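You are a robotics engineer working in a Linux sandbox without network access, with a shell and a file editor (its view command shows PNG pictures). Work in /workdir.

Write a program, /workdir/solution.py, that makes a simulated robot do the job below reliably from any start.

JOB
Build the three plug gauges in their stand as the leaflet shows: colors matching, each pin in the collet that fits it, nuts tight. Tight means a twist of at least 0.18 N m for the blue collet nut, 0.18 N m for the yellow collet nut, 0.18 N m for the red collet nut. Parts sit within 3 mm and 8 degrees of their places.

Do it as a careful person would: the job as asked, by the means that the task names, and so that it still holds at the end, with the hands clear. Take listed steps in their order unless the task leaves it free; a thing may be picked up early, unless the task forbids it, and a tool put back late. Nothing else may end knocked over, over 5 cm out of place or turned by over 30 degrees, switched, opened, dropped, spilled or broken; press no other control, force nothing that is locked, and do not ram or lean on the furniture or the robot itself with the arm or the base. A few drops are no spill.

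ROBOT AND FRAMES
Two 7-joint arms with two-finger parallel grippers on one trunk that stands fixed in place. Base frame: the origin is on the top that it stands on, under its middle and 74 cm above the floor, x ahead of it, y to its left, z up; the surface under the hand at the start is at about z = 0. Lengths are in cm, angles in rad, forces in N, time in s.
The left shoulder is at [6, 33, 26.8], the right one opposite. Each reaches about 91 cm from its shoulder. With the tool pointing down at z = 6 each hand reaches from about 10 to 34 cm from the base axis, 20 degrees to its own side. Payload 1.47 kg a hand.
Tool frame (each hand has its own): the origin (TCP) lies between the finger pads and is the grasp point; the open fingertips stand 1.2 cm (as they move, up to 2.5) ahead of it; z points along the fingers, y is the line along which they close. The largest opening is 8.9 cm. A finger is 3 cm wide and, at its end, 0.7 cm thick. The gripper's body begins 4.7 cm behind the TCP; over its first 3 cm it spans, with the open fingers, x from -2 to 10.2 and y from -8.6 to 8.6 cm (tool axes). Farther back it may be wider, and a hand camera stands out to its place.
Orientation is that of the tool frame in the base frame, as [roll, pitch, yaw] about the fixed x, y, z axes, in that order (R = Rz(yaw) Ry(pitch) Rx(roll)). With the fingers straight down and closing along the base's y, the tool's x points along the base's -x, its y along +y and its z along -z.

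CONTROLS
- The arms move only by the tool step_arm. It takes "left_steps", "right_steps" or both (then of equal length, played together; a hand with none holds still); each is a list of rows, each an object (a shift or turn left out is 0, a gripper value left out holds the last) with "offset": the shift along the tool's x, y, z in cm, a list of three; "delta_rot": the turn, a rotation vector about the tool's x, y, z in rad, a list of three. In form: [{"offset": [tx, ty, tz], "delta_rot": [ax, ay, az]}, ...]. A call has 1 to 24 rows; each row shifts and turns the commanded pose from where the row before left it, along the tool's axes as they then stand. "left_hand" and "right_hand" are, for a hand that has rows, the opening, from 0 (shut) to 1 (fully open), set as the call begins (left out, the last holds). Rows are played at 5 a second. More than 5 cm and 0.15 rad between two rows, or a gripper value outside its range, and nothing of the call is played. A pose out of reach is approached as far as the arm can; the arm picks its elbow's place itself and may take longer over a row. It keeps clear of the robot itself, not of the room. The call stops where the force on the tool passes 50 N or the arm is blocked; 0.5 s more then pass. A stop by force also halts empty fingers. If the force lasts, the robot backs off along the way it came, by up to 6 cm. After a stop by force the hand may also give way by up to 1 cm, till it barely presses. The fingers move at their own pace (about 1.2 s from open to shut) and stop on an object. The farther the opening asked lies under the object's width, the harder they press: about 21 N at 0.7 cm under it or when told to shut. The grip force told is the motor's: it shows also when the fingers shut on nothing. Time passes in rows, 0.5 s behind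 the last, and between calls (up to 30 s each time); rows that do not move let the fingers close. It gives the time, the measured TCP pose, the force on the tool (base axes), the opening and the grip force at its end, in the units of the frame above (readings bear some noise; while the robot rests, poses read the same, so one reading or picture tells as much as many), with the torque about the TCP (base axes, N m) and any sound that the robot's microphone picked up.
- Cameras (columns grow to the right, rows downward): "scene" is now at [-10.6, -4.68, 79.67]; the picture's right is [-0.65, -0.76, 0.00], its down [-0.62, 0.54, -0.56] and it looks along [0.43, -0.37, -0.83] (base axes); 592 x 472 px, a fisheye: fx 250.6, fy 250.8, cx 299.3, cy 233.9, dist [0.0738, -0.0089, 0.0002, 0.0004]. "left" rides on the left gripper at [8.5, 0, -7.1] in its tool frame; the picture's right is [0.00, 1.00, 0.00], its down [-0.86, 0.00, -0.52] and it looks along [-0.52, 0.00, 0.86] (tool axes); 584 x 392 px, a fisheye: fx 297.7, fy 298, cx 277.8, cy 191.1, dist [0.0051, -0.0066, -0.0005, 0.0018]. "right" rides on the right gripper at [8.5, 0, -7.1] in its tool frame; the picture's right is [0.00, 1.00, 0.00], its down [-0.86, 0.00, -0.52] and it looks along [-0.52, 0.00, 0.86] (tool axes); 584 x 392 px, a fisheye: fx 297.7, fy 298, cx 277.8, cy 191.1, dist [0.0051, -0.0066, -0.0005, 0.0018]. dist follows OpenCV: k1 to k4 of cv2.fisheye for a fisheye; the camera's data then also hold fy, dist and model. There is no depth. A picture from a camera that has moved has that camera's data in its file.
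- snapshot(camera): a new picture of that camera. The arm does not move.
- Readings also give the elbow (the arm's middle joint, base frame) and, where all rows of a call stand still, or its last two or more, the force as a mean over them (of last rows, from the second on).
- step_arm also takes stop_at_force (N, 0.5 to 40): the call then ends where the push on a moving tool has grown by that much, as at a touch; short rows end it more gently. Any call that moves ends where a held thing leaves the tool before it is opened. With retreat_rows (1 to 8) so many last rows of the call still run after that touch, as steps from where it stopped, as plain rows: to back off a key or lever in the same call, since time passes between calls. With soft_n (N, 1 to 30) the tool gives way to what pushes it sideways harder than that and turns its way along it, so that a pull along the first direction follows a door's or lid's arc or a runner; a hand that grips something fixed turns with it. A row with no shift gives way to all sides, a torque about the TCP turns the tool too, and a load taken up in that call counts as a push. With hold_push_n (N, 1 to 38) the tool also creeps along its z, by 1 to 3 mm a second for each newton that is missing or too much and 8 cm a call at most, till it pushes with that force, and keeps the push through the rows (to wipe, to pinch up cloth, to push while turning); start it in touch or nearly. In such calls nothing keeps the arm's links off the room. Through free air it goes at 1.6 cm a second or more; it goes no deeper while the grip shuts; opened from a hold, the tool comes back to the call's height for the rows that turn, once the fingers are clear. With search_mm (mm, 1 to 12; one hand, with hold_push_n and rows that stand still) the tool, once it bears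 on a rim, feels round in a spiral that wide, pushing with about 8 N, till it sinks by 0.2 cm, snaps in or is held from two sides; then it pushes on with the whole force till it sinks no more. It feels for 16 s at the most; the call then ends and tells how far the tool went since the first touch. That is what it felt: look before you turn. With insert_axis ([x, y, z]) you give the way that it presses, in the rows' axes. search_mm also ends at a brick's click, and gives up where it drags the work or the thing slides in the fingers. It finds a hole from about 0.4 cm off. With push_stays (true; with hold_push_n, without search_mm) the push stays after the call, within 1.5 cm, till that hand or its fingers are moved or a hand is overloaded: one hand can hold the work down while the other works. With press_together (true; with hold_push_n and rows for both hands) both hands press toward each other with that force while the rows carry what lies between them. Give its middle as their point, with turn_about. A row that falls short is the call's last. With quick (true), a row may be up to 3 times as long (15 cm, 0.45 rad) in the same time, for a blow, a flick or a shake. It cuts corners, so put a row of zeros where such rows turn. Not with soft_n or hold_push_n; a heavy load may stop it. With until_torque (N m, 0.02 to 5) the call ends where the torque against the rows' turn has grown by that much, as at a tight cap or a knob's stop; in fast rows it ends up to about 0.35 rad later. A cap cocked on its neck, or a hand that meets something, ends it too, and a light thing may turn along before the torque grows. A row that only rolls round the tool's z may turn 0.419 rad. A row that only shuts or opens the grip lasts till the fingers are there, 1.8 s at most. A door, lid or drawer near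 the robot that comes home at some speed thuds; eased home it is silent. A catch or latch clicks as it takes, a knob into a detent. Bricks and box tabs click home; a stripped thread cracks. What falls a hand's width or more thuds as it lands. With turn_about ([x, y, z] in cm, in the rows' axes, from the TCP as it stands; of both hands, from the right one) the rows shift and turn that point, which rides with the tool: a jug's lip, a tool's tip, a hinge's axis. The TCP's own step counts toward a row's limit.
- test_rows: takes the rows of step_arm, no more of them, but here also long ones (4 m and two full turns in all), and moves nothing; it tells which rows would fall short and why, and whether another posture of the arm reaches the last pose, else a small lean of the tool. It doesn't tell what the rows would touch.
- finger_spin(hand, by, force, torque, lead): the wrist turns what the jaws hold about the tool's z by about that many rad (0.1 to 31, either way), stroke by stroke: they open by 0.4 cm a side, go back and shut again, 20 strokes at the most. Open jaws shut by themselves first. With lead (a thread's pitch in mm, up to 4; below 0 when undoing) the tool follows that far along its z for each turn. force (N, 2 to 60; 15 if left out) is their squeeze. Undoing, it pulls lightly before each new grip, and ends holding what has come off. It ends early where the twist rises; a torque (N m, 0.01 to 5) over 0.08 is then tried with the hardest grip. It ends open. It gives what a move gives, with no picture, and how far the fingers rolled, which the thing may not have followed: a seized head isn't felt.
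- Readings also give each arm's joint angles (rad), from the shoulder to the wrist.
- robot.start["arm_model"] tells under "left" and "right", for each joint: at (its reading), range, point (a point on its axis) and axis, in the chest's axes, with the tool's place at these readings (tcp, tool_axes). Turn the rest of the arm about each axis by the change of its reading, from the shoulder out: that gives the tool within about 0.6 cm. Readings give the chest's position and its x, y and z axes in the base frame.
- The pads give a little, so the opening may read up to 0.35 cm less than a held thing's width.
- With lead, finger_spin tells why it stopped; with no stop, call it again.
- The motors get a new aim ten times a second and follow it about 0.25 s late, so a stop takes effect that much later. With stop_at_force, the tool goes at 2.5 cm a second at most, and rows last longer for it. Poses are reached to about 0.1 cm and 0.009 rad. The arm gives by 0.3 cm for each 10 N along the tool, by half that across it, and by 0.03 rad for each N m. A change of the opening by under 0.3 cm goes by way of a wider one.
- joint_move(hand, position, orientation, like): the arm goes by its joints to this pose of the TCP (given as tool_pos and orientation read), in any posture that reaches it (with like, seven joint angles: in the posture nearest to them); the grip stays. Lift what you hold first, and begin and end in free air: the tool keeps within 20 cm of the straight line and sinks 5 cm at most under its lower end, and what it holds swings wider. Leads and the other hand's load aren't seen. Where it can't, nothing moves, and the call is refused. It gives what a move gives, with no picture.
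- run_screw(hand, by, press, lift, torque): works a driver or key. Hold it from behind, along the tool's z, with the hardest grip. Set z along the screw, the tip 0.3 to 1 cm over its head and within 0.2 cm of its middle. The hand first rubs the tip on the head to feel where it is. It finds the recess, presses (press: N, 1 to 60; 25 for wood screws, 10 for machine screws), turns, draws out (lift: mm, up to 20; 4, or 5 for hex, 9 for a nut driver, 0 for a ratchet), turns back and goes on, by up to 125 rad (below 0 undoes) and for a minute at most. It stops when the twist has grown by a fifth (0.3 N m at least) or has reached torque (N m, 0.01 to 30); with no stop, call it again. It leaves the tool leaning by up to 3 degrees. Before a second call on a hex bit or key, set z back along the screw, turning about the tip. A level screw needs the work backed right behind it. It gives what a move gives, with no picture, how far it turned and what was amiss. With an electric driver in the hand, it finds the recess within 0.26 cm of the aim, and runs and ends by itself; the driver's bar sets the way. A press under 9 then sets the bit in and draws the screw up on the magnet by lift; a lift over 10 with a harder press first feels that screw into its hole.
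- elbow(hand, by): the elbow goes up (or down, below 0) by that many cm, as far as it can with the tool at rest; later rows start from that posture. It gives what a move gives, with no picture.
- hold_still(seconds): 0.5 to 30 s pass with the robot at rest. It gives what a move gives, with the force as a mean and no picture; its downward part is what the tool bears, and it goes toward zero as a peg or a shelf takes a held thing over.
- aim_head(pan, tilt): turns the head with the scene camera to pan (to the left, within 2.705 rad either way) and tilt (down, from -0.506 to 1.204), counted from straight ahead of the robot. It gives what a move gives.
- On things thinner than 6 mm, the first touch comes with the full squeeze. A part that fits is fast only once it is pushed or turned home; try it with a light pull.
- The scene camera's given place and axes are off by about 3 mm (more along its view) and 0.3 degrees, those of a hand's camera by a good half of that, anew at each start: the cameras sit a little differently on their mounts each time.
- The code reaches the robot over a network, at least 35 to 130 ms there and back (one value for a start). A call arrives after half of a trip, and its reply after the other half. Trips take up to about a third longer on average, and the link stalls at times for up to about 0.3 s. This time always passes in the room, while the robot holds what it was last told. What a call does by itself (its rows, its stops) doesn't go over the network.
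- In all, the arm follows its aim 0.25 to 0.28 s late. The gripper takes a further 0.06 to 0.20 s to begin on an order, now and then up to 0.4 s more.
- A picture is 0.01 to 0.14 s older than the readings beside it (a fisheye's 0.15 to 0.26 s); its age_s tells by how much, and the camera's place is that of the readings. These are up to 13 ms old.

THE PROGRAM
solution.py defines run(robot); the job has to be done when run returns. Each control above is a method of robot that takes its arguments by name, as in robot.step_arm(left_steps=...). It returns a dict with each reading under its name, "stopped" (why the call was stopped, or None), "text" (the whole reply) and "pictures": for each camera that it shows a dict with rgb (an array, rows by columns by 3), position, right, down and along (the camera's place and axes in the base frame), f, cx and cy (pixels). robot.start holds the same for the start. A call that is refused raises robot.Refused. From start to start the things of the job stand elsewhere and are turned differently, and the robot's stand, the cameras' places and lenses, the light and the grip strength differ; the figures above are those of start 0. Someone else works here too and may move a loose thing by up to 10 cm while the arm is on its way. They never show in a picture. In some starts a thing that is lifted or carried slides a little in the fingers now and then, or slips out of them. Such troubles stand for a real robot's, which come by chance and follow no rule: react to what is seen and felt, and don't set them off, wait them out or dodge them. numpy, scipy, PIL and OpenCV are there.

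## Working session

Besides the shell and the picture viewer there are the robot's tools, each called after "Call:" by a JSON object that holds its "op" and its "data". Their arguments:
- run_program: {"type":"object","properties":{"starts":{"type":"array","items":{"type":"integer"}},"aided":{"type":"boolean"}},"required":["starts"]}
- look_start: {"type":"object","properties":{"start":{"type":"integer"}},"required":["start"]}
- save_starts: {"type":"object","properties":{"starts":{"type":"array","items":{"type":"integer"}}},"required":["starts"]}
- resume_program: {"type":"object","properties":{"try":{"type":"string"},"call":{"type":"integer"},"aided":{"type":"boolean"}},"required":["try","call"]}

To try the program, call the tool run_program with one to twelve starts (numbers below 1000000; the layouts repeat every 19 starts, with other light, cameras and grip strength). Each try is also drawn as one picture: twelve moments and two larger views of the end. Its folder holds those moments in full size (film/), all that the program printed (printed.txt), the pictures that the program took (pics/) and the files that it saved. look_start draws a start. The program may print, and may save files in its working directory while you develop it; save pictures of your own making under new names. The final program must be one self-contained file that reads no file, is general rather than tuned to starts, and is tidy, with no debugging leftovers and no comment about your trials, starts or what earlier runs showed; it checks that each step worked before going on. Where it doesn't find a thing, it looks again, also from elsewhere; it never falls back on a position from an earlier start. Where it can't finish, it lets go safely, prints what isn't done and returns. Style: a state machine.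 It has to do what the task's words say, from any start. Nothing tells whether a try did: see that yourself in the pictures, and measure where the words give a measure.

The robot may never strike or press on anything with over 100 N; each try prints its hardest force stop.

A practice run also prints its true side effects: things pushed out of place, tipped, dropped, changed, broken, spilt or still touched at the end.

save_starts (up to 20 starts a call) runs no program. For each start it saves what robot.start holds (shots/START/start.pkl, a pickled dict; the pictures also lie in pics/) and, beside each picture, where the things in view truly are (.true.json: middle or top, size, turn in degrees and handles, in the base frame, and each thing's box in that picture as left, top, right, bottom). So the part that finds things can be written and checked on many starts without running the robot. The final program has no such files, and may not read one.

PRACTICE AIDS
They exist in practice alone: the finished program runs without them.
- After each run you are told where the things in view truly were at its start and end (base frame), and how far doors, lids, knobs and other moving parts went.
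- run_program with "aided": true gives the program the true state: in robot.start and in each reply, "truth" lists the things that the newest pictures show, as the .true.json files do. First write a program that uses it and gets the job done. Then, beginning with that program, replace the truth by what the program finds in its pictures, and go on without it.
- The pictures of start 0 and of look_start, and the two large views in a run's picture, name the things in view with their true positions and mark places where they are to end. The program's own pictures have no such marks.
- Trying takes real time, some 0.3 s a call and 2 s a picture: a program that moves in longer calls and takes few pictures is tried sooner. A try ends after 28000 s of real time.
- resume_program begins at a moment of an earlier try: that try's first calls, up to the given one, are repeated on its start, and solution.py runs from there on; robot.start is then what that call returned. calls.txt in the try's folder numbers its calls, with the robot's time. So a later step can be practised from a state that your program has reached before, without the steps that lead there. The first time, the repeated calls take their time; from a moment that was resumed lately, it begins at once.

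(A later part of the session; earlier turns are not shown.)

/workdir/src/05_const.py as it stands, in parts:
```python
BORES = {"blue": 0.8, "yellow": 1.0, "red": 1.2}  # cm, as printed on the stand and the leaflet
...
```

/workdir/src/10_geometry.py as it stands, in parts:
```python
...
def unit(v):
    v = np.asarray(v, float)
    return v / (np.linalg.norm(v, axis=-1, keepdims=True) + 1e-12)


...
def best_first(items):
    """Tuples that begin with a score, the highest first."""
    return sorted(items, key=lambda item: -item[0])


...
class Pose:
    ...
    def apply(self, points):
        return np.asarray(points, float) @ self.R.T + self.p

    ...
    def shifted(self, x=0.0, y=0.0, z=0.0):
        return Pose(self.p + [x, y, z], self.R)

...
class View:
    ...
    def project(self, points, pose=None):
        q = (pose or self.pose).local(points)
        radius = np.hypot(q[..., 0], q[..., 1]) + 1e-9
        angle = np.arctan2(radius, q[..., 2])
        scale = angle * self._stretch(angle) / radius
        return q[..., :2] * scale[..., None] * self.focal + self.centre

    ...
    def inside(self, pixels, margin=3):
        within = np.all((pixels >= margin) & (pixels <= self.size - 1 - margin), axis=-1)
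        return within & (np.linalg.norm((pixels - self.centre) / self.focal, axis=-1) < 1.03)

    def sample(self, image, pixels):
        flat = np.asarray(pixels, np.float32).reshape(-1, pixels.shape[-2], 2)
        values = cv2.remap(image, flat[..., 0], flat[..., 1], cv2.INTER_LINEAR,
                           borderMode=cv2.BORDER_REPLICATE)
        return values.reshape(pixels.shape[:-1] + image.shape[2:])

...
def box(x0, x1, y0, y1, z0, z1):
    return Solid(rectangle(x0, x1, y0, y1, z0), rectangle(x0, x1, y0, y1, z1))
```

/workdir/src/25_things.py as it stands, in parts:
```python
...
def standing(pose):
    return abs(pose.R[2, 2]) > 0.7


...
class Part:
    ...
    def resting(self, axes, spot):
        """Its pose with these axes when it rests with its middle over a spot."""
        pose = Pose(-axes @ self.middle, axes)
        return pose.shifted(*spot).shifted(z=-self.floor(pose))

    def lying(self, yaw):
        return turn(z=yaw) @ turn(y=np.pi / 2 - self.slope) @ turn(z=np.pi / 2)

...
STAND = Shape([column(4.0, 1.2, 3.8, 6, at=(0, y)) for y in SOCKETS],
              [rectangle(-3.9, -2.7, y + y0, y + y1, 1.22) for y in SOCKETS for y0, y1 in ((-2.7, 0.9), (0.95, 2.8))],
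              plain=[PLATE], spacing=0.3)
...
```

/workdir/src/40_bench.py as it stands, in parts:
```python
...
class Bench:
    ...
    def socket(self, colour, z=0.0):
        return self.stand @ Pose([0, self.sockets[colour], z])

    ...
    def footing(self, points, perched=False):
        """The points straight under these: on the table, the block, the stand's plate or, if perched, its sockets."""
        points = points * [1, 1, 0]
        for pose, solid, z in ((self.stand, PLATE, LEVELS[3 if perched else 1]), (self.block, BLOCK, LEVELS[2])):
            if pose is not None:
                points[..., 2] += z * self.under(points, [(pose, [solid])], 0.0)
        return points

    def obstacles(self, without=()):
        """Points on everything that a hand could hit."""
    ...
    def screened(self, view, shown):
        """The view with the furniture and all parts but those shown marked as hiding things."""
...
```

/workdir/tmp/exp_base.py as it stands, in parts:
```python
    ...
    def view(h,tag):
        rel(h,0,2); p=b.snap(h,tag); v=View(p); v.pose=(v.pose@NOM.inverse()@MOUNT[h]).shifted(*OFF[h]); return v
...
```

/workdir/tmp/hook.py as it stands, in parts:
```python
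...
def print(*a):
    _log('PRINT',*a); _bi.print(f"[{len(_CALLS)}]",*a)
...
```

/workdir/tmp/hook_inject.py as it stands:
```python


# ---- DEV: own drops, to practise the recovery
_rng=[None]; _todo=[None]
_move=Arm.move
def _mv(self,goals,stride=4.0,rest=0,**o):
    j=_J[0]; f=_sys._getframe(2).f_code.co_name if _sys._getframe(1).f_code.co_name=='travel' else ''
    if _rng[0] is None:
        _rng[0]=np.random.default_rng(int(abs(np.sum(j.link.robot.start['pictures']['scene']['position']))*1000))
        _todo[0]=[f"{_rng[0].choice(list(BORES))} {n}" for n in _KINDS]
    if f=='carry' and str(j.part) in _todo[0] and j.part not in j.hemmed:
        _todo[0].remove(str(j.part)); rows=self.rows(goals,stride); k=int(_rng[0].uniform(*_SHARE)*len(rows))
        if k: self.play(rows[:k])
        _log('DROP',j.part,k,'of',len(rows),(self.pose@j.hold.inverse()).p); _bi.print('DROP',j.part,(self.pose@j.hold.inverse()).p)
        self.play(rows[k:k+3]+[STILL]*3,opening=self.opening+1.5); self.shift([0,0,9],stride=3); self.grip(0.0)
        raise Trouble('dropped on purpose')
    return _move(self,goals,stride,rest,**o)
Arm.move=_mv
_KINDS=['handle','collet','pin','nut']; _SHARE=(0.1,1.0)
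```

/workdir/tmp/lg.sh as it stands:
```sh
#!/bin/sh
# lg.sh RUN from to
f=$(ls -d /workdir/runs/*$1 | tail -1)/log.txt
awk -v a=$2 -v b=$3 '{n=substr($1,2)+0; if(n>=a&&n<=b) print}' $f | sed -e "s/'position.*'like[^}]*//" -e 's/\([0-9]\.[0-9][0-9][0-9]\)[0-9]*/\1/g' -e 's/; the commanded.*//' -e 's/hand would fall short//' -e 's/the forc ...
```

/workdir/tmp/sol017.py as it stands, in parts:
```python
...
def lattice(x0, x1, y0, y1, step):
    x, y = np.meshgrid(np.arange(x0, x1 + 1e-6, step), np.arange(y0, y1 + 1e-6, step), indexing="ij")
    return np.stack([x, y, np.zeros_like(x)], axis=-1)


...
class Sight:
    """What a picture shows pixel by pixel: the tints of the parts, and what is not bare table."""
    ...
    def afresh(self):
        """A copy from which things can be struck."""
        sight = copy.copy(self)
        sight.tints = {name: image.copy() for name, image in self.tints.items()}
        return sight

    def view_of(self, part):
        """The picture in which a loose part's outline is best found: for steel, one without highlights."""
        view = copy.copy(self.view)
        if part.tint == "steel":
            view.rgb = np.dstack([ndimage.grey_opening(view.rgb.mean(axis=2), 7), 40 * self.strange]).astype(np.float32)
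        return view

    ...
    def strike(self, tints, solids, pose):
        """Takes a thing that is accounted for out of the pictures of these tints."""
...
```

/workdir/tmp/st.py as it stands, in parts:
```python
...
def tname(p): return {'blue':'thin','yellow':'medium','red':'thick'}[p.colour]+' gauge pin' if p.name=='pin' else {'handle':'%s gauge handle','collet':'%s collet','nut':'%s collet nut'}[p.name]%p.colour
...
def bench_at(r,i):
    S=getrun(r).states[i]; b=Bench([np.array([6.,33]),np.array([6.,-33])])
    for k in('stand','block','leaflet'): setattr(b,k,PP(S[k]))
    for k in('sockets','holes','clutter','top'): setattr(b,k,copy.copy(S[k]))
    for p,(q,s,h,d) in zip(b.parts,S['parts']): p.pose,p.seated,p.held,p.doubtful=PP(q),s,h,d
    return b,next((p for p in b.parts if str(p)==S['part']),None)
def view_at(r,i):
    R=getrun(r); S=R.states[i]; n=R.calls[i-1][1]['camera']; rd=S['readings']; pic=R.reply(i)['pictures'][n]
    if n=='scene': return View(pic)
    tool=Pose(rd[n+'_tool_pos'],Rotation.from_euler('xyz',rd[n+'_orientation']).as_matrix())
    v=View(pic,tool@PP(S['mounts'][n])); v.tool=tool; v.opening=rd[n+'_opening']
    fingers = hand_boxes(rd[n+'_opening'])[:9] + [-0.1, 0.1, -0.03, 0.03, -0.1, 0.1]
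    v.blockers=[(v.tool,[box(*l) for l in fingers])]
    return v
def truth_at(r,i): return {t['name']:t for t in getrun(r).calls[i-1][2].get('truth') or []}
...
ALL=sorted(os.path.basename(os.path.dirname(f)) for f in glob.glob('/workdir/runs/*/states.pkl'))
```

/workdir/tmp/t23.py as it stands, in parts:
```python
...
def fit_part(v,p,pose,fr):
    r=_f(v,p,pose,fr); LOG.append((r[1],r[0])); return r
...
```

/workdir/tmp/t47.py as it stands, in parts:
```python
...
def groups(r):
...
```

```bash
cd /workdir; cat > tmp/t49.py <<'E'
src=open('/workdir/tmp/t47.py').read()
exec(src.split("def sides")[0]); exec("def groups"+src.split("def groups")[1].split("if __name__")[0])
SAT=float(os.environ.get('SAT',.02))
def sides(view, img, axis_points, axis, radius):
    across = radius * unit(np.cross(axis, axis_points - view.pose.p))
    a, b = view.project(axis_points + across), view.project(axis_points - across)
    n = unit(a - b)
    ev=[]; cl=[]
    for px in (a, b):
        g = view.sample(img, px)
        gn = np.abs(np.sum(g[...,:2] * n, -1)); gt = np.abs(g[...,0]*n[...,1]-g[...,1]*n[...,0])
        ev.append(np.clip((gn - gt) / SAT, 0, 1)); cl.append(g[...,2] * view.inside(px))
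    c=np.minimum(*cl)
    return np.array([(np.minimum(*ev)*c).mean(-1), c.mean(-1)])
LABEL=box(-3.9,-2.7,-2.7,2.8,1.2,1.22)
def find_pin(b, sights, part, place):
    imgs=[]
    for s in sights:
        s=s.afresh(); s.tints={'c':np.ones_like(s.strange)}
        for pose,solids in b.robot+s.view.blockers+[(b.stand,STAND.solids)]+[(b.socket(c),[LABEL]) for c in BORES]+[(p.pose,p.shape.solids) for p in b.parts if p.pose and p is not part]:
            s.strike(['c'],solids,pose)
        imgs.append(np.dstack([*np.gradient(np.log(cv2.GaussianBlur(s.view.rgb.mean(axis=2),(0,0),1.0)+10))[::-1],s.tints['c']]).astype(np.float32))
    spots=b.footing(place+lattice(-10,10,-10,10,.15).reshape(-1,3))
    things=spatial.cKDTree(b.obstacles(without=[part]))
    r=BORES[part.colour]/2; found=[]
    for axes in [np.eye(3)]+[part.lying(y) for y in np.arange(0,np.pi,.09)]:
        pose=part.resting(axes,np.zeros(3)); ax=pose.apply(np.outer(np.linspace(.7,5.9,9),[0,0,1]))
        sp=spots if standing(pose) else spots[spots[:,2]>0]
        if not len(sp): continue
        P=sp[:,None]+ax
        ev,cl=np.mean([sides(s.view,im,P,axes[:,2],r) for s,im in zip(sights,imgs)],0)
        sc=ev/np.maximum(cl,.55)
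        for k in np.argsort(-sc)[:40]:
            if things.query(P[k])[0].min()>r-.1: found.append((sc[k],pose.shifted(*sp[k]))); break
    return best_first(found)
if __name__=='__main__':
  for r in ALL[int(sys.argv[1])::2]:
    if not r.startswith(('018','019')): continue
    done=[]
    for c,g in groups(r):
        b,part=bench_at(r,g[-1]); T=[truth_at(r,i).get(tname(part)) for i in g]; t=next((t for t in T if t),None)
        near=t is not None and np.abs(np.array(t['centre'][:2])-c).max()<9
        if near and t['centre'][2]<1: near=False
        key=(tuple(np.round(c/3)),t and tuple(t['centre']))
        if key in done or (not near and len(done)>7): continue
        done.append(key)
        S=[Sight(view_at(r,i)) for i in g]; t0=time.time()
        F=find_pin(b,S,part,np.r_[c,0]); s=''
        for sc,pose in F[:1]+[f for f in F if standing(f[1])]:
            sup=[]
            for V in ([b.screened(x.view,[part]) for x in S],[b.screened(x.view_of(part),[part]) for x in S]):
                q,su=fit_part(V,part,pose,[1,1,0,0,0,1],3); sup.append(su)
            e=np.linalg.norm(q.apply(part.middle)-t['centre']) if t else 99
            s+=f' | {"UP" if standing(q) else "  "} {sc:.2f} sup {sup[0]:.2f} {sup[1]:.2f} e {e:4.1f}'
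        print(r[-2:],g[0],len(g),'NEAR %3d z%.1f'%(t['tilt'],t['centre'][2]) if near else '             ',s,f'{time.time()-t0:.0f}s',flush=True)
E
python3 tmp/t49.py 0 > tmp/o0.txt 2>&1 & python3 tmp/t49.py 1 > tmp/o1.txt 2>&1; wait; cat tmp/o0.txt tmp/o1.txt | cut -c1-150
```

```text
62 567 3                |    0.64 sup 0.28 0.17 e  7.7 | UP 0.34 sup 0.30 0.16 e  3.6 3s
62 607 3                | UP 0.38 sup 0.42 0.15 e 13.5 | UP 0.38 sup 0.42 0.15 e 13.5 1s
63 528 3                |    0.49 sup 0.15 0.10 e  8.1 | UP 0.44 sup 0.21 0.08 e  6.8 3s
67 555 3                |    0.62 sup 0.30 0.17 e  5.4 | UP 0.48 sup 0.21 0.10 e  5.9 3s
70 734 3 NEAR  90 z1.6  |    0.80 sup 0.48 0.38 e  0.1 | UP 0.46 sup 0.29 0.15 e  5.5 3s
70 750 3                | UP 0.43 sup 0.25 0.15 e 60.1 | UP 0.43 sup 0.25 0.15 e 60.1 1s
70 763 3                |    0.30 sup 0.14 0.11 e 32.7 | UP 0.22 sup 0.11 0.05 e 36.1 2s
70 795 3                | UP 0.51 sup 0.31 0.24 e 73.3 | UP 0.51 sup 0.31 0.24 e 73.3 1s
70 809 3                | UP 0.44 sup 0.20 0.13 e 51.8 | UP 0.44 sup 0.20 0.13 e 51.8 1s
70 824 3                | UP 0.56 sup 0.20 0.16 e 39.7 | UP 0.56 sup 0.20 0.16 e 39.7 1s
70 840 2                | UP 0.67 sup 0.30 0.12 e 24.7 | UP 0.67 sup 0.30 0.12 e 24.7 1s
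70 848 3                | UP 0.41 sup 0.16 0.16 e 26.0 | UP 0.41 sup 0.16 0.16 e 26.0 1s
73 1265 3 NEAR  90 z1.7  |    0.90 sup 0.50 0.16 e  0.7 | UP 0.45 sup 0.29 0.11 e  3.2 4s
73 1278 3                | UP 0.29 sup 0.15 0.16 e 34.3 | UP 0.29 sup 0.15 0.16 e 34.3 1s
73 1292 3                | UP 0.51 sup 0.24 0.23 e 24.2 | UP 0.51 sup 0.24 0.23 e 24.2 2s
73 1319 3                | UP 0.17 sup 0.14 0.09 e 20.9 | UP 0.17 sup 0.14 0.09 e 20.9 1s
73 1333 3                | UP 0.33 sup 0.23 0.20 e 35.7 | UP 0.33 sup 0.23 0.20 e 35.7 1s
73 1348 3                | UP 0.54 sup 0.17 0.09 e 13.8 | UP 0.54 sup 0.17 0.09 e 13.8 2s
73 1364 2                | UP 0.49 sup 0.37 0.20 e 32.5 | UP 0.49 sup 0.37 0.20 e 32.5 1s
73 1374 2                | UP 0.90 sup 0.49 0.48 e 75.1 | UP 0.90 sup 0.49 0.48 e 75.1 1s
76 465 3                | UP 0.86 sup 0.44 0.26 e 11.4 | UP 0.86 sup 0.44 0.26 e 11.4 2s
59 544 3                |    0.61 sup 0.47 0.30 e  8.5 | UP 0.32 sup 0.24 0.16 e 11.5 2s
61 502 3                |    0.47 sup 0.19 0.12 e  7.5 | UP 0.32 sup 0.20 0.12 e 10.2 2s
63 997 3                |    0.50 sup 0.21 0.17 e  3.9 | UP 0.45 sup 0.23 0.21 e 10.5 3s
60 691 3 NEAR   0 z3.2  | UP 0.80 sup 0.84 0.88 e  0.0 | UP 0.80 sup 0.84 0.88 e  0.0 3s
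60 704 3 NEAR   0 z3.2  | UP 0.83 sup 0.86 0.72 e  0.1 | UP 0.83 sup 0.86 0.72 e  0.1 2s
60 717 2                | UP 0.66 sup 0.29 0.18 e 34.0 | UP 0.66 sup 0.29 0.18 e 34.0 1s
60 729 3                |    0.70 sup 0.27 0.16 e 28.3 | UP 0.50 sup 0.20 0.11 e 19.8 3s
60 744 3                | UP 0.59 sup 0.34 0.30 e 29.6 | UP 0.59 sup 0.34 0.30 e 29.6 4s
60 759 3                | UP 0.59 sup 0.23 0.22 e 25.5 | UP 0.59 sup 0.23 0.22 e 25.5 3s
60 839 2                | UP 0.47 sup 0.17 0.10 e 28.9 | UP 0.47 sup 0.17 0.10 e 28.9 1s
60 905 3                | UP 0.12 sup 0.00 0.00 e 42.1 | UP 0.12 sup 0.00 0.00 e 42.1 1s
60 1160 3 NEAR   0 z3.2  | UP 0.85 sup 0.85 0.80 e  0.1 | UP 0.85 sup 0.85 0.80 e  0.1 2s
60 1375 3 NEAR   0 z3.2  | UP 0.79 sup 0.83 0.78 e  0.1 | UP 0.79 sup 0.83 0.78 e  0.1 2s
64 631 3 NEAR   0 z3.2  | UP 0.60 sup 0.11 0.17 e  3.8 | UP 0.60 sup 0.11 0.17 e  3.8 3s
64 644 3 NEAR   0 z3.2  | UP 0.79 sup 0.78 0.66 e  0.1 | UP 0.79 sup 0.78 0.66 e  0.1 4s
64 660 3                | UP 0.45 sup 0.20 0.08 e 45.3 | UP 0.45 sup 0.20 0.08 e 45.3 1s
64 673 3                |    0.53 sup 0.14 0.14 e 18.1 | UP 0.43 sup 0.24 0.13 e 21.3 2s
64 687 3 NEAR   0 z3.2  | UP 0.55 sup 0.59 0.49 e  0.0 | UP 0.55 sup 0.59 0.49 e  0.0 3s
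64 703 3                | UP 0.45 sup 0.15 0.16 e 60.3 | UP 0.45 sup 0.15 0.16 e 60.3 1s
64 717 3                | UP 0.06 sup 0.00 0.00 e 62.1 | UP 0.06 sup 0.00 0.00 e 62.1 1s
64 731 3                | UP 0.47 sup 0.14 0.07 e 47.9 | UP 0.47 sup 0.14 0.07 e 47.9 1s
64 914 3 NEAR   0 z3.2  | UP 0.63 sup 0.69 0.56 e  0.1 | UP 0.63 sup 0.69 0.56 e  0.1 3s
69 651 3                | UP 0.42 sup 0.27 0.11 e  3.9 | UP 0.42 sup 0.27 0.11 e  3.9 1s
72 1508 3 NEAR   0 z5.8  | UP 0.78 sup 0.82 0.73 e  0.0 | UP 0.78 sup 0.82 0.73 e  0.0 2s
72 1584 3 NEAR   0 z5.8  | UP 0.76 sup 0.75 0.69 e  0.0 | UP 0.76 sup 0.75 0.69 e  0.0 2s
75 556 3                | UP 0.51 sup 0.23 0.24 e  8.9 | UP 0.51 sup 0.23 0.24 e  8.9 2s
75 727 3                | UP 0.48 sup 0.25 0.18 e  9.0 | UP 0.48 sup 0.25 0.18 e  9.0 2s
75 771 3                | UP 0.38 sup 0.21 0.16 e  2.9 | UP 0.38 sup 0.21 0.16 e  2.9 1s
```

```bash
cd /workdir; W=150 tmp/lg.sh 019_start64 165 180 | grep -v "_hand\|test"; W=150 tmp/lg.sh 019_start75 560 582 | grep -v "_hand\|test"; W=150 tmp/lg.sh 019_start75 655 666 | grep -v "_hand\|test";  W=150 tmp/lg.sh 019_start72 1508 1523 | grep -v "_hand\|test"; W=150 tmp/lg.sh 019_start73 1998 2007 | grep -v "_hand\|test"
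```

```text
[168]    true [18.4, 5.1, 1.2] -38.0 tilt 90 
[172]    true [18.4, 5.1, 1.2] -38.0 tilt 90 
[172]    identify True [18.39  5.05  1.19] yaw 51 tilt 90
[172] APPROACH yellow handle left t=231.1
[174]    plan left [17.39  3.8   2.68] yaw -2.25 lean -0.00 hold [0.   1.49 2.5 ] 1.57 cpu 2.9
[176]    true [18.4, 5.1, 1.2] -38.0 tilt 90 
[176]    refine 0.793 [18.41  5.08  1.19] yaw 51 tilt 90
[179]    true [18.4, 5.1, 1.2] -38.0 tilt 90 
[179]    refine 0.446 [18.27  4.88  1.19] yaw 51 tilt 90
[179] PRINT approach (yellow handle): it is not where it was
[179] RECOVER yellow handle left t=245.1
[180] SURVEY yellow handle left t=247.5
[560]    true [37.2, -10.3, 0.6] 68.0 tilt 90 
[565]    true [37.2, -10.3, 0.6] 68.0 tilt 90 
[565]    identify True [ 37.23 -10.31   0.6 ] yaw 158 tilt 90
[565] APPROACH red pin right t=828.2
[576]    plan right [36.25 -9.91  3.06] yaw 2.76 lean 0.50 hold [-0.    2.46  4.24] -1.07 cpu 7.3
[578]    true [37.2, -10.3, 0.6] 68.0 tilt 90 
[578]    refine 0.632 [ 37.31 -10.3    0.6 ] yaw 158 tilt 90
[581]    true [37.2, -10.3, 0.6] 68.0 tilt 90 
[581]    refine 0.379 [37.4  -9.98  0.6 ] yaw 158 tilt 90
[581] PRINT approach (red pin): it is not where it was
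[581] RECOVER red pin right t=853.8
[582] SURVEY red pin right t=856.2
[660]    plan right [37.63 -9.43  2.12] yaw -1.96 lean 0.00 hold [-1.    1.52  3.17] -1.14 cpu 6.9
[662]    true [37.2, -10.3, 0.6] 68.0 tilt 90 
[662]    refine 0.713 [ 37.16 -10.28   0.6 ] yaw 158 tilt 90
[665]    true [37.2, -10.3, 0.6] 68.0 tilt 90 
[665]    refine 0.364 [37.36 -9.81  0.6 ] yaw 160 tilt 90
[665] PRINT approach (red pin): it is not where it was
[665] RECOVER red pin right t=983.9
[666] SURVEY red pin right t=986.3
[1508]    true [26.9, -26.4, 5.8] -104.0 tilt 0 
[1512]    true [26.9, -26.4, 5.8] -104.0 tilt 0 
[1517]    true [26.9, -26.4, 5.8] -104.0 tilt 0 
[1517]    identify True [ 26.92 -26.41   5.78] yaw 5 tilt 0
[1517] APPROACH blue pin right t=2354.5
[1520]    plan right [ 27.08 -26.08   9.44] yaw -2.01 lean -0.25 hold [0.18 0.32 6.84] -0.25 cpu 11.6
[1522]    true [26.9, -26.4, 5.8] -104.0 tilt 0 
[1522]    refine 0.471 [ 26.94 -26.37   5.78] yaw 5 tilt 0
[1522] PRINT approach (blue pin): it is not where it was
[1522] RECOVER blue pin right t=2375.4
[1523] SURVEY blue pin right t=2376.5
[2001] APPROACH blue nut left t=3006.6
[2004]    plan right [ 26.4  -43.08   2.84] yaw -2.09 lean 0.00 hold [0.   0.   2.84] 0.00 cpu 4.8
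[2006]    true [28.3, -44.9, 1.2] -104.0 tilt 0 
[2006]    refine 0.353 [ 26.21 -42.84   1.11] yaw -0 tilt 0
[2006] PRINT approach (blue nut): it is not where it was
[2006] RECOVER blue nut right t=3021.5
[2007] SURVEY blue nut right t=3023.6
```

```bash
cd /workdir && ls && wc -l src/* && cat tmp/build.sh && cat src/00_head* src/05_const* src/10_geometry*
```

```text
old
pics
runs
shots
solution.py
src
start0
tmp
   12 src/00_head.py
   16 src/05_const.py
  223 src/10_geometry.py
  107 src/20_outline.py
  133 src/25_things.py
  199 src/30_arm.py
  145 src/35_sight.py
  281 src/40_bench.py
  192 src/50_plan.py
  522 src/60_job.py
 1830 total
#!/bin/sh
cd /workdir
if [ "$1" = final ]; then cat src/*.py > solution.py; elif [ "$1" = inject ]; then cat src/*.py tmp/hook.py tmp/hook_inject.py > solution.py; else cat src/*.py tmp/hook.py > solution.py; fi
python3 -c "import ast;ast.parse(open('solution.py').read())" && wc -l solution.py; python3 -m pyflakes solution.py 2>/dev/null | head
"""Builds the three plug gauges in their stand, in the order of the leaflet."""

import collections
import contextlib
import copy
import itertools

import cv2
import numpy as np
from scipy import ndimage, spatial
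from scipy.spatial.transform import Rotation

BORES = {"blue": 0.8, "yellow": 1.0, "red": 1.2}  # cm, as printed on the stand and the leaflet
TWIST = 0.26      # N m put on a nut; 0.18 is tight
PITCH = 0.15      # cm, of the nuts' thread
NUT_HOME = 8.4    # height of a tight nut's foot

MAX_OPENING = 8.9
FINGER_BOXES = 8  # so many boxes make up the two fingers
WRIST = 24.7      # from the TCP back to the wrist
SHOULDER = 26.8
UPPER_ARM, FOREARM, WRIST_OFFSET = 29.8, 35.1, 7.6
REST_POSTURE = [-0.4, -0.5, 0.0, 2.1, -0.3, 1.7, -2.1]
SLACK = 1.8       # by how much the fingers open wider than a part
ROOMY = 2.0       # a gap that is wide enough for any move
LIFT = 3.3        # a part is carried this high, just clear of the small parts, where the way is free
PATIENCE = 10     # setbacks with one part before it is given up
STILL = {"offset": [0.0, 0.0, 0.0]}
# ----------------------------------------------------------------------------
# Geometry: poses, the fisheye camera and convex solids
# ----------------------------------------------------------------------------

def unit(v):
    v = np.asarray(v, float)
    return v / (np.linalg.norm(v, axis=-1, keepdims=True) + 1e-12)


def wrap(angle, period=2 * np.pi):
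    return (angle + period / 2) % period - period / 2


def turn(x=0.0, y=0.0, z=0.0):
    """Rotation matrix of a rotation vector."""
    return Rotation.from_rotvec([x, y, z]).as_matrix()


def rotvec(matrix):
    return Rotation.from_matrix(matrix).as_rotvec()


def best_first(items):
    """Tuples that begin with a score, the highest first."""
    return sorted(items, key=lambda item: -item[0])


def cheapest_first(items):
    """Tuples that begin with a cost, the lowest first."""
    return sorted(items, key=lambda item: item[0])


class Pose:
    """A rigid frame: position p (cm) and axes R."""

    def __init__(self, p=(0, 0, 0), R=None):
        self.p = np.array(p, float)
        self.R = np.eye(3) if R is None else np.array(R, float)

    def __matmul__(self, other):
        return Pose(self.p + self.R @ other.p, self.R @ other.R)

    def inverse(self):
        return Pose(-self.R.T @ self.p, self.R.T)

    def apply(self, points):
        return np.asarray(points, float) @ self.R.T + self.p

    def local(self, points):
        return (np.asarray(points, float) - self.p) @ self.R

    def shifted(self, x=0.0, y=0.0, z=0.0):
        return Pose(self.p + [x, y, z], self.R)

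    def at_height(self, z):
        return Pose([self.p[0], self.p[1], z], self.R)

    def nudged(self, step):
        """Shifted by step[:3] and turned by step[3:], along the parent's axes."""
        return Pose(self.p + step[:3], turn(*step[3:]) @ self.R)

    @property
    def yaw(self):
        """Heading, taken from the y axis so that it also serves for a tool."""
        return np.arctan2(-self.R[0, 1], self.R[1, 1])

    @property
    def lean(self):
        """Of a tool from straight down, positive with the camera on the upper side."""
        return np.arctan2(self.R[2, 0], -self.R[2, 2])

    def angle_to(self, other):
        return np.linalg.norm(rotvec(self.R.T @ other.R))


def upright(x, y, z=0.0, yaw=0.0):
    return Pose([x, y, z], turn(z=yaw))


def tool_down(x, y, z, yaw=0.0, lean=0.0):
    """Fingers down; at yaw 0 the camera is on the robot's side and looks ahead."""
    return Pose([x, y, z], turn(z=yaw) @ np.diag([-1.0, 1.0, -1.0]) @ turn(y=lean))


class View:
    """A picture and the fisheye camera that took it."""

    def __init__(self, picture, pose=None):
        self.rgb = np.ascontiguousarray(picture["rgb"]).astype(np.float32)
        axes = np.array([picture["right"], picture["down"], picture["along"]], float).T
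        self.pose = pose or Pose(picture["position"], Rotation.from_matrix(axes).as_matrix())
        self.focal = np.array([picture["f"], picture.get("fy", picture["f"])], float)
        self.centre = np.array([picture["cx"], picture["cy"]], float)
        self.fisheye = picture.get("model") == "fisheye"
        self.dist = np.array(picture["dist"][:4], float) if self.fisheye else np.zeros(4)
        self.size = np.array(self.rgb.shape[1::-1])
        self.blockers = []

    def _stretch(self, angle):
        if not self.fisheye:
            return np.tan(np.minimum(angle, 1.5)) / angle
        a, k = angle * angle, self.dist
        return 1 + a * (k[0] + a * (k[1] + a * (k[2] + a * k[3])))

    def project(self, points, pose=None):
        q = (pose or self.pose).local(points)
        radius = np.hypot(q[..., 0], q[..., 1]) + 1e-9
        angle = np.arctan2(radius, q[..., 2])
        scale = angle * self._stretch(angle) / radius
        return q[..., :2] * scale[..., None] * self.focal + self.centre

    def rays(self, pixels):
        m = (np.asarray(pixels, float) - self.centre) / self.focal
        radius = np.linalg.norm(m, axis=-1) + 1e-9
        angle = radius if self.fisheye else np.arctan(radius)
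        for _ in range(6 * self.fisheye):
            angle = radius / self._stretch(angle)
        side = m * (np.sin(angle) / radius)[..., None]
        return np.concatenate([side, np.cos(angle)[..., None]], -1) @ self.pose.R.T

    def on_level(self, pixels, z):
        rays = self.rays(pixels)
        return self.pose.p + rays * ((z - self.pose.p[2]) / np.minimum(rays[..., 2], -1e-3))[..., None]

    def inside(self, pixels, margin=3):
        within = np.all((pixels >= margin) & (pixels <= self.size - 1 - margin), axis=-1)
        return within & (np.linalg.norm((pixels - self.centre) / self.focal, axis=-1) < 1.03)

    def sample(self, image, pixels):
        flat = np.asarray(pixels, np.float32).reshape(-1, pixels.shape[-2], 2)
        values = cv2.remap(image, flat[..., 0], flat[..., 1], cv2.INTER_LINEAR,
                           borderMode=cv2.BORDER_REPLICATE)
        return values.reshape(pixels.shape[:-1] + image.shape[2:])

    def hidden(self, points):
        """Which points lie behind one of the known blockers."""
        result = np.zeros(len(points), bool)
        for pose, solids in self.blockers:
            eye, local = pose.local(self.pose.p), pose.local(points)
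            for solid in solids:
                result |= solid.entry(eye, local) < 0.995
        return result


class Solid:
    """The convex body between two rings of corners, both anticlockwise from above."""

    def __init__(self, low, high):
        low, high = np.array(low, float), np.array(high, float)
        n = len(low)
        ring, after = np.arange(n), (np.arange(n) + 1) % n
        sides = unit(np.cross(low[after] - low, high - low))
        cap = unit(np.cross(low[1] - low[0], low[2] - low[1]))
        self.corners = np.vstack([low, high])
        self.normals = np.vstack([sides, -cap, cap])
        self.offsets = np.sum(self.normals * np.vstack([low, low[0], high[0]]), axis=1)
        self.starts = np.vstack([low, high, low[after]])
        self.ends = np.vstack([low[after], high[after], high[after]])
        self.faces = np.column_stack([np.tile(ring, 3), np.r_[[n] * n, [n + 1] * n, after]])

    def contour(self, eye, spacing):
        """Points on the outline as seen from eye, and the outward direction at each."""
        facing = self.normals @ eye > self.offsets
        edges = np.flatnonzero(facing[self.faces[:, 0]] != facing[self.faces[:, 1]])
        points, along, index = points_along(self.starts[edges], self.ends[edges], spacing)
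        outward = unit(np.cross(along, points - eye))
        side = np.sum(outward * self.normals[self.faces[edges][index]].sum(axis=1), axis=1)
        return points, outward * np.sign(side)[:, None], along

    def entry(self, eye, points):
        """Where the ray from eye (0) through each point (1) enters; inf if it misses."""
        slope = (points - eye) @ self.normals.T
        reach = (self.offsets - self.normals @ eye) / np.where(np.abs(slope) < 1e-9, 1e-9, slope)
        enter = np.where(slope < 0, reach, 0.0).max(axis=1)
        leave = np.where(slope >= 0, reach, np.inf).min(axis=1)
        return np.where(enter < leave, enter, np.inf)

    def surface(self, spacing):
        """Points spread over the sides and the top."""
        low, high = np.split(self.corners, 2)
        rings = [low + (high - low) * share for share in spaced(np.linalg.norm(high - low, axis=1).max(), spacing)]
        middle = high.mean(axis=0)
        rings += [middle + (high - middle) * share
                  for share in spaced(np.abs(self.normals[:-2] @ middle - self.offsets[:-2]).max(), spacing)[:-1]]
        points = np.vstack([np.vstack([corners, points_along(corners, np.roll(corners, -1, axis=0), spacing / 2)[0]])
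                            for corners in rings])
        return points[np.unique(np.round(points / spacing / 0.7), axis=0, return_index=True)[1]]

    def distance(self, points):
        """How far the points are outside (a little too low near the edges)."""
        return (points @ self.normals.T - self.offsets).max(axis=-1)


def spaced(length, spacing):
    """Shares from 0 to 1 that cut a length into steps of at most spacing."""
    return np.linspace(0, 1, int(np.ceil(length / spacing)) + 1)


def points_along(starts, ends, spacing):
    """Evenly spread points on segments, their directions and the segment of each."""
    counts = np.maximum(1, np.round(np.linalg.norm(ends - starts, axis=1) / spacing)).astype(int)
    index = np.repeat(np.arange(len(starts)), counts)
    share = (np.arange(len(index)) - np.repeat(np.cumsum(counts) - counts, counts) + 0.5) / counts[index]
    return starts[index] + (ends - starts)[index] * share[:, None], unit(ends - starts)[index], index


def ring(width, z, sides=32, at=(0, 0)):
    """A regular polygon, `width` across its flats, with a corner on the x axis."""
    angles = np.arange(sides) * 2 * np.pi / sides
    radius = width / 2 / np.cos(np.pi / sides) ** (1 if sides < 12 else 0.67)
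    return np.column_stack([at[0] + radius * np.cos(angles), at[1] + radius * np.sin(angles), np.full(sides, z)])


def column(width, z0, z1, sides=32, at=(0, 0), top_width=None):
    return Solid(ring(width, z0, sides, at), ring(top_width or width, z1, sides, at))


def rectangle(x0, x1, y0, y1, z):
    return np.array([[x0, y0, z], [x1, y0, z], [x1, y1, z], [x0, y1, z]], float)


def box(x0, x1, y0, y1, z0, z1):
    return Solid(rectangle(x0, x1, y0, y1, z0), rectangle(x0, x1, y0, y1, z1))
```

```bash
cd /workdir && cat src/20_outline* src/25_things*
```

```text
# ----------------------------------------------------------------------------
# Fitting the outline of a known shape to the edges in pictures
# ----------------------------------------------------------------------------

class Shape:
    """Solids whose joint outline shows, and level polygons that show from where they run anticlockwise."""

    def __init__(self, solids, marks=(), plain=(), spacing=0.15):
        self.solids, self.marks, self.plain = list(solids), list(marks), list(plain)
        self.spacing = spacing
        self.body = self.solids + self.plain

    def edges(self, eye):
        """Visible edge points, their outward directions and their tangents."""
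        found = [np.zeros((3, 0, 3))]
        for solid in self.solids:
            points, outward, along = solid.contour(eye, self.spacing)
            keep = np.ones(len(points), bool)
            for other in self.body:
                if other is not solid:
                    entry = other.entry(eye, points + 0.03 * outward)
                    keep &= np.isinf(entry) if other in self.solids else entry > 0.995
            found.append((points[keep], outward[keep], along[keep]))
        for mark in self.marks:
            normal = unit(np.cross(mark[1] - mark[0], mark[2] - mark[1]))
            if unit(eye - mark[0]) @ normal > 0.2:
                points, along, _ = points_along(mark, np.roll(mark, -1, axis=0), self.spacing)
                keep = np.all([solid.entry(eye, points + 0.1 * normal) > 0.995 for solid in self.body], axis=0)
                found.append((points[keep], np.cross(along[keep], normal), along[keep]))
        return [np.vstack(part) for part in zip(*found)]


class Edges:
    """The edges of one picture that lie next to a shape's projected outline."""

    def __init__(self, view, camera, shape, pose, reach):
        points, outward, along = shape.edges(pose.local(camera.p))
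        world = pose.apply(points)
        pixels = view.project(world, camera)
        self.total = len(points)
        keep = view.inside(pixels, reach + 2) & ~view.hidden(world)
        points, outward, along, pixels = points[keep], outward[keep], along[keep], pixels[keep]
        tangent = view.project(pose.apply(points + 0.02 * along), camera) - pixels
        normal = unit(tangent[:, ::-1] * [1, -1])
        beside = view.project(pose.apply(points + 0.02 * outward), camera) - pixels
        normal *= np.sign(np.sum(normal * beside, axis=1))[:, None]
        self.points, self.normal = points, normal
        self.pixels, self.weight = pixels, np.zeros(len(points))
        if len(points):
            self._search(view, reach)

    def _search(self, view, reach):
        steps = np.arange(-reach - 1, reach + 1.01, 0.5)
        line = self.pixels[:, None] + steps[:, None] * self.normal[:, None]
        aside = self.normal[:, None, ::-1] * [1, -1]
        profile = sum(view.sample(view.rgb, line + k * aside) for k in (-1, 0, 1)) / 3
        slope = np.linalg.norm(profile[:, 2:] - profile[:, :-2], axis=2)
        slope = ndimage.gaussian_filter1d(slope, 0.8, axis=1, mode="nearest")
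        left, mid, right = slope[:, :-2], slope[:, 1:-1], slope[:, 2:]
        where = steps[2:-2]
        score = mid * ((mid > left) & (mid >= right)) * np.exp(-0.5 * (where / reach) ** 2)
        rows, best = np.arange(len(score)), score.argmax(axis=1)
        a, b, c = left[rows, best], mid[rows, best], right[rows, best]
        shift = where[best] + 0.25 * np.clip((c - a) / np.maximum(2 * b - a - c, 1e-6), -1, 1)
        self.pixels = self.pixels + shift[:, None] * self.normal
        self.weight = (score[rows, best] > 0) * np.clip((b - 2.0) / 8.0, 0, 1)

    def misfit(self, view, camera, pose):
        return np.sum((view.project(pose.apply(self.points), camera) - self.pixels) * self.normal, axis=1)


class Fit:
    """Adjusts parameters, about zero with the given spread, till outlines meet edges.

    arrange(parameters) lists (view, camera pose, shape, shape pose).
    """

    def __init__(self, arrange, spread, reaches=(4, 3, 2, 2), start=None):
        spread = np.r_[spread, 0.3]  # the last one: pixels by which blur fattens a shape
        x = np.r_[np.zeros(len(spread) - 1) if start is None else start, 0.0]
        for reach in reaches:
            edges = [Edges(*item, reach) for item in arrange(x[:-1])]
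            trust = np.concatenate([e.weight for e in edges])

            def misfit(x):
                return x[-1] + np.concatenate([e.misfit(view, camera, pose) for e, (view, camera, _, pose)
                                               in zip(edges, arrange(x[:-1]))])

            error = misfit(x)
            slopes = np.column_stack([(misfit(x + step) - error) * 1e3 for step in np.diag(spread) / 1e3])
            step = np.zeros(len(x))
            for width in (reach, reach / 2, reach / 4):
                weight = trust / (1 + ((error + slopes @ step) / width) ** 2) ** 2
                normal = slopes.T @ (slopes * weight[:, None]) + np.eye(len(x))
                step = -np.linalg.solve(normal, slopes.T @ (weight * error) + x / spread)
            x = x + step * spread
        error = misfit(x)
        self.x = x[:-1]
        self.support = float(np.sum(trust * (np.abs(error) < 0.8))) / max(len(error), 1)
        self.seen = len(error) / max(sum(e.total for e in edges), 1)


def best_fit(arrange, spread, starts, reaches=(4, 3, 2, 2)):
    """The best of the fits from several starts."""
    return max((Fit(arrange, spread, reaches, start) for start in starts), key=lambda fit: fit.support)


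# ----------------------------------------------------------------------------
# The things of the job (cm). A part's frame is at its foot, z along its axis.
# ----------------------------------------------------------------------------

def standing(pose):
    return abs(pose.R[2, 2]) > 0.7


def heading(pose):
    """Which way the axis of a lying part points."""
    return np.arctan2(pose.R[1, 2], pose.R[0, 2])


class Part:
    """A part of one gauge: its shape, how it is held, where it goes, and where it is."""

    def __init__(self, colour, name, solids, marks, zone, pinch, mouth, seat, painted=None, sides=0, slope=0.0):
        self.colour, self.name, self.sides = colour, name, sides
        self.tint = "steel" if name == "pin" else colour
        self.shape = Shape(solids, marks, spacing=0.12)
        self.coarse = Shape(solids, spacing=0.3)
        self.paint = Shape(painted or solids, spacing=0.3)
        self.points = np.vstack([solid.surface(0.5) for solid in solids])
        self.corners = np.vstack([solid.corners for solid in solids])
        self.corners[self.corners[:, 2] < 0.15, 2] = 0.0
        self.height = self.corners[:, 2].max()
        self.middle = np.array([0, 0, self.height / 2])
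        self.zone = zone    # the stretch of its axis on which the pads bear
        self.pinch = pinch  # and the point on the axis that is best held 1 cm deep in them
        self.mouth = mouth  # the foot's height over the table where it starts to go in
        self.seat = seat    # and where it is home
        self.slope = slope  # of its axis when it lies
        self.pose = None    # as long as it hasn't been found
        self.doubtful = False  # it has to be looked at from close by before it is taken
        self.seated = self.held = False
        self.leads = []     # places at which to look for it if it is missing
        self.vain = []      # places at which it seemed to be, but wasn't
        self.tried = []     # tool poses that have been used on it
        self.setbacks = 0

    def __str__(self):
        return f"{self.colour} {self.name}"

    def width(self, hold):
        """Between the pads of a tool that has this pose in its frame."""
        return np.ptp(self.corners @ hold.R[:, 1])

    def floor(self, pose):
        return pose.apply(self.corners)[:, 2].min()

    def resting(self, axes, spot):
        """Its pose with these axes when it rests with its middle over a spot."""
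        pose = Pose(-axes @ self.middle, axes)
        return pose.shifted(*spot).shifted(z=-self.floor(pose))

    def lying(self, yaw):
        return turn(z=yaw) @ turn(y=np.pi / 2 - self.slope) @ turn(z=np.pi / 2)

    def rests(self):
        """Its axes in all the ways in which it can rest on a level top."""
        yaws = np.linspace(0, 2 * np.pi, int(max(16, 4.5 * self.height)), endpoint=False)
        upturned = [] if self.name == "pin" else [turn(y=np.pi)]
        return [np.eye(3)] + upturned + [self.lying(yaw) for yaw in yaws]

    def propped(self, pose):
        """This pose with either end raised, as if that lay on something."""
        for end, tilt in itertools.product((0, self.height), (0.2, 0.4)):
            hinge, axis = Pose(pose.apply([0, 0, end])), np.cross([0, 0, 1 if end else -1], pose.R[:, 2])
            yield hinge @ Pose(R=turn(*axis * tilt)) @ hinge.inverse() @ pose

    def levelled(self, pose):
        """The exact rest that a measured pose comes close to, if there is one."""
        spot = np.r_[pose.apply(self.middle)[:2], min(LEVELS, key=lambda z: abs(z - self.floor(pose)))]
        for axes in (turn(z=pose.yaw), turn(z=pose.yaw) @ turn(y=np.pi), self.lying(heading(pose))):
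            if self.apart(self.resting(axes, spot), pose) < 0.3:
                return self.resting(axes, spot)
        return pose

    def apart(self, pose, other):
        """How far its ends move from one pose to the other."""
        ends = np.array([[0, 0, 0], 2 * self.middle])
        return np.linalg.norm(pose.apply(ends) - other.apply(ends), axis=1).max()

    def ruled_out(self, pose):
        """How often it has been looked for in vain about there."""
        return sum(np.linalg.norm((pose.apply(self.middle) - place)[:2]) < 3 for place in self.vain)

    def aspects(self, pose):
        """The poses that are all the same to it: either end of a lying pin may become its foot."""
        if self.name == "pin" and not standing(pose):
            return [pose, pose @ Pose(2 * self.middle, turn(x=np.pi))]
        return [pose]


def gauge_parts(colour):
    """The parts of one gauge, in the order in which they go in."""
    bore, grip = BORES[colour], column(2.38, 0.1, 5.85, 6)
    return [Part(colour, "handle", [grip, column(2.28, 5.85, 8.05), column(2.28, 8.05, 8.2, top_width=2.08)],
                 [ring(1.62, 8.13)], zone=(0.2, 5.8), pinch=4.7, mouth=3.8, seat=1.2,
                 painted=[grip, column(2.28, 5.85, 6.7)], sides=6),
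            Part(colour, "collet", [column(1.57, 0.08, 2.05), column(2.06, 2.05, 2.87)],
                 [ring(bore + 0.04, 2.81), ring(bore + 0.04, 0.14)[::-1]],
                 zone=(2.05, 2.85), pinch=2.2, mouth=9.4, seat=7.38, slope=0.122),
            Part(colour, "pin", [column(bore, 0.05, PIN_LENGTH)], [],
                 zone=(0.1, 6.25), pinch=5.4, mouth=10.25, seat=7.2),
            Part(colour, "nut", [column(3.14, 0.04, 1.87), column(3.04, 1.87, 2.22, top_width=2.82)],
                 [ring(bore + 0.3, 2.19), ring(2.4, 0.07)[::-1]], zone=(0.05, 1.85), pinch=1.37, mouth=13.6, seat=8.85)]


PIN_LENGTH = 6.35
SOCKETS = (8.0, 0.0, -8.0)  # along the stand's y; its x points away from the labels
PLATE = box(-4.2, 3.0, -13.2, 13.2, 0.0, 1.2)
STAND = Shape([column(4.0, 1.2, 3.8, 6, at=(0, y)) for y in SOCKETS],
              [rectangle(-3.9, -2.7, y + y0, y + y1, 1.22) for y in SOCKETS for y0, y1 in ((-2.7, 0.9), (0.95, 2.8))],
              plain=[PLATE], spacing=0.3)
SWATCH = box(-3.9, -2.7, 0.95, 2.8, 1.2, 1.22)  # the colour on a label, from its socket

HOLES = (-4.5, 0.0, 4.5)  # along the pin block's x
HOLE_FLOOR = 0.5
BLOCK = box(-7.2, 7.2, -2.5, 2.5, 0.0, 2.6)
LEAFLET = Solid(rectangle(-9.7, 9.7, -21, 21, 0.0), rectangle(-0.3, 0.3, -21, 21, 26.5))
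HEAD_POST = [column(10.4, 0, 4.6), column(7.5, 4.6, 9), box(-12, 7.5, -2.7, 2.7, 9, 11.1),
             Solid(ring(4.6, 11, at=(-1.5, 0)), ring(4.6, 60, at=(-12.5, 0)))]
ARM_BASE = [column(12.8, 0, 2), column(10, 2, 17), column(13, 17, 33)]
LEVELS = (0.0, 1.2, 2.6, 3.8)  # of the table, the stand's plate, the block and the sockets


def block_shape(holes):
    """The pin block with pins in it; holes tells the hole of each pin by its colour."""
    pins = [column(BORES[colour], 2.6, HOLE_FLOOR + PIN_LENGTH, at=(x, 0)) for colour, x in holes.items()]
    return Shape(pins, [BLOCK.corners[4:]], plain=[BLOCK], spacing=0.2)
```

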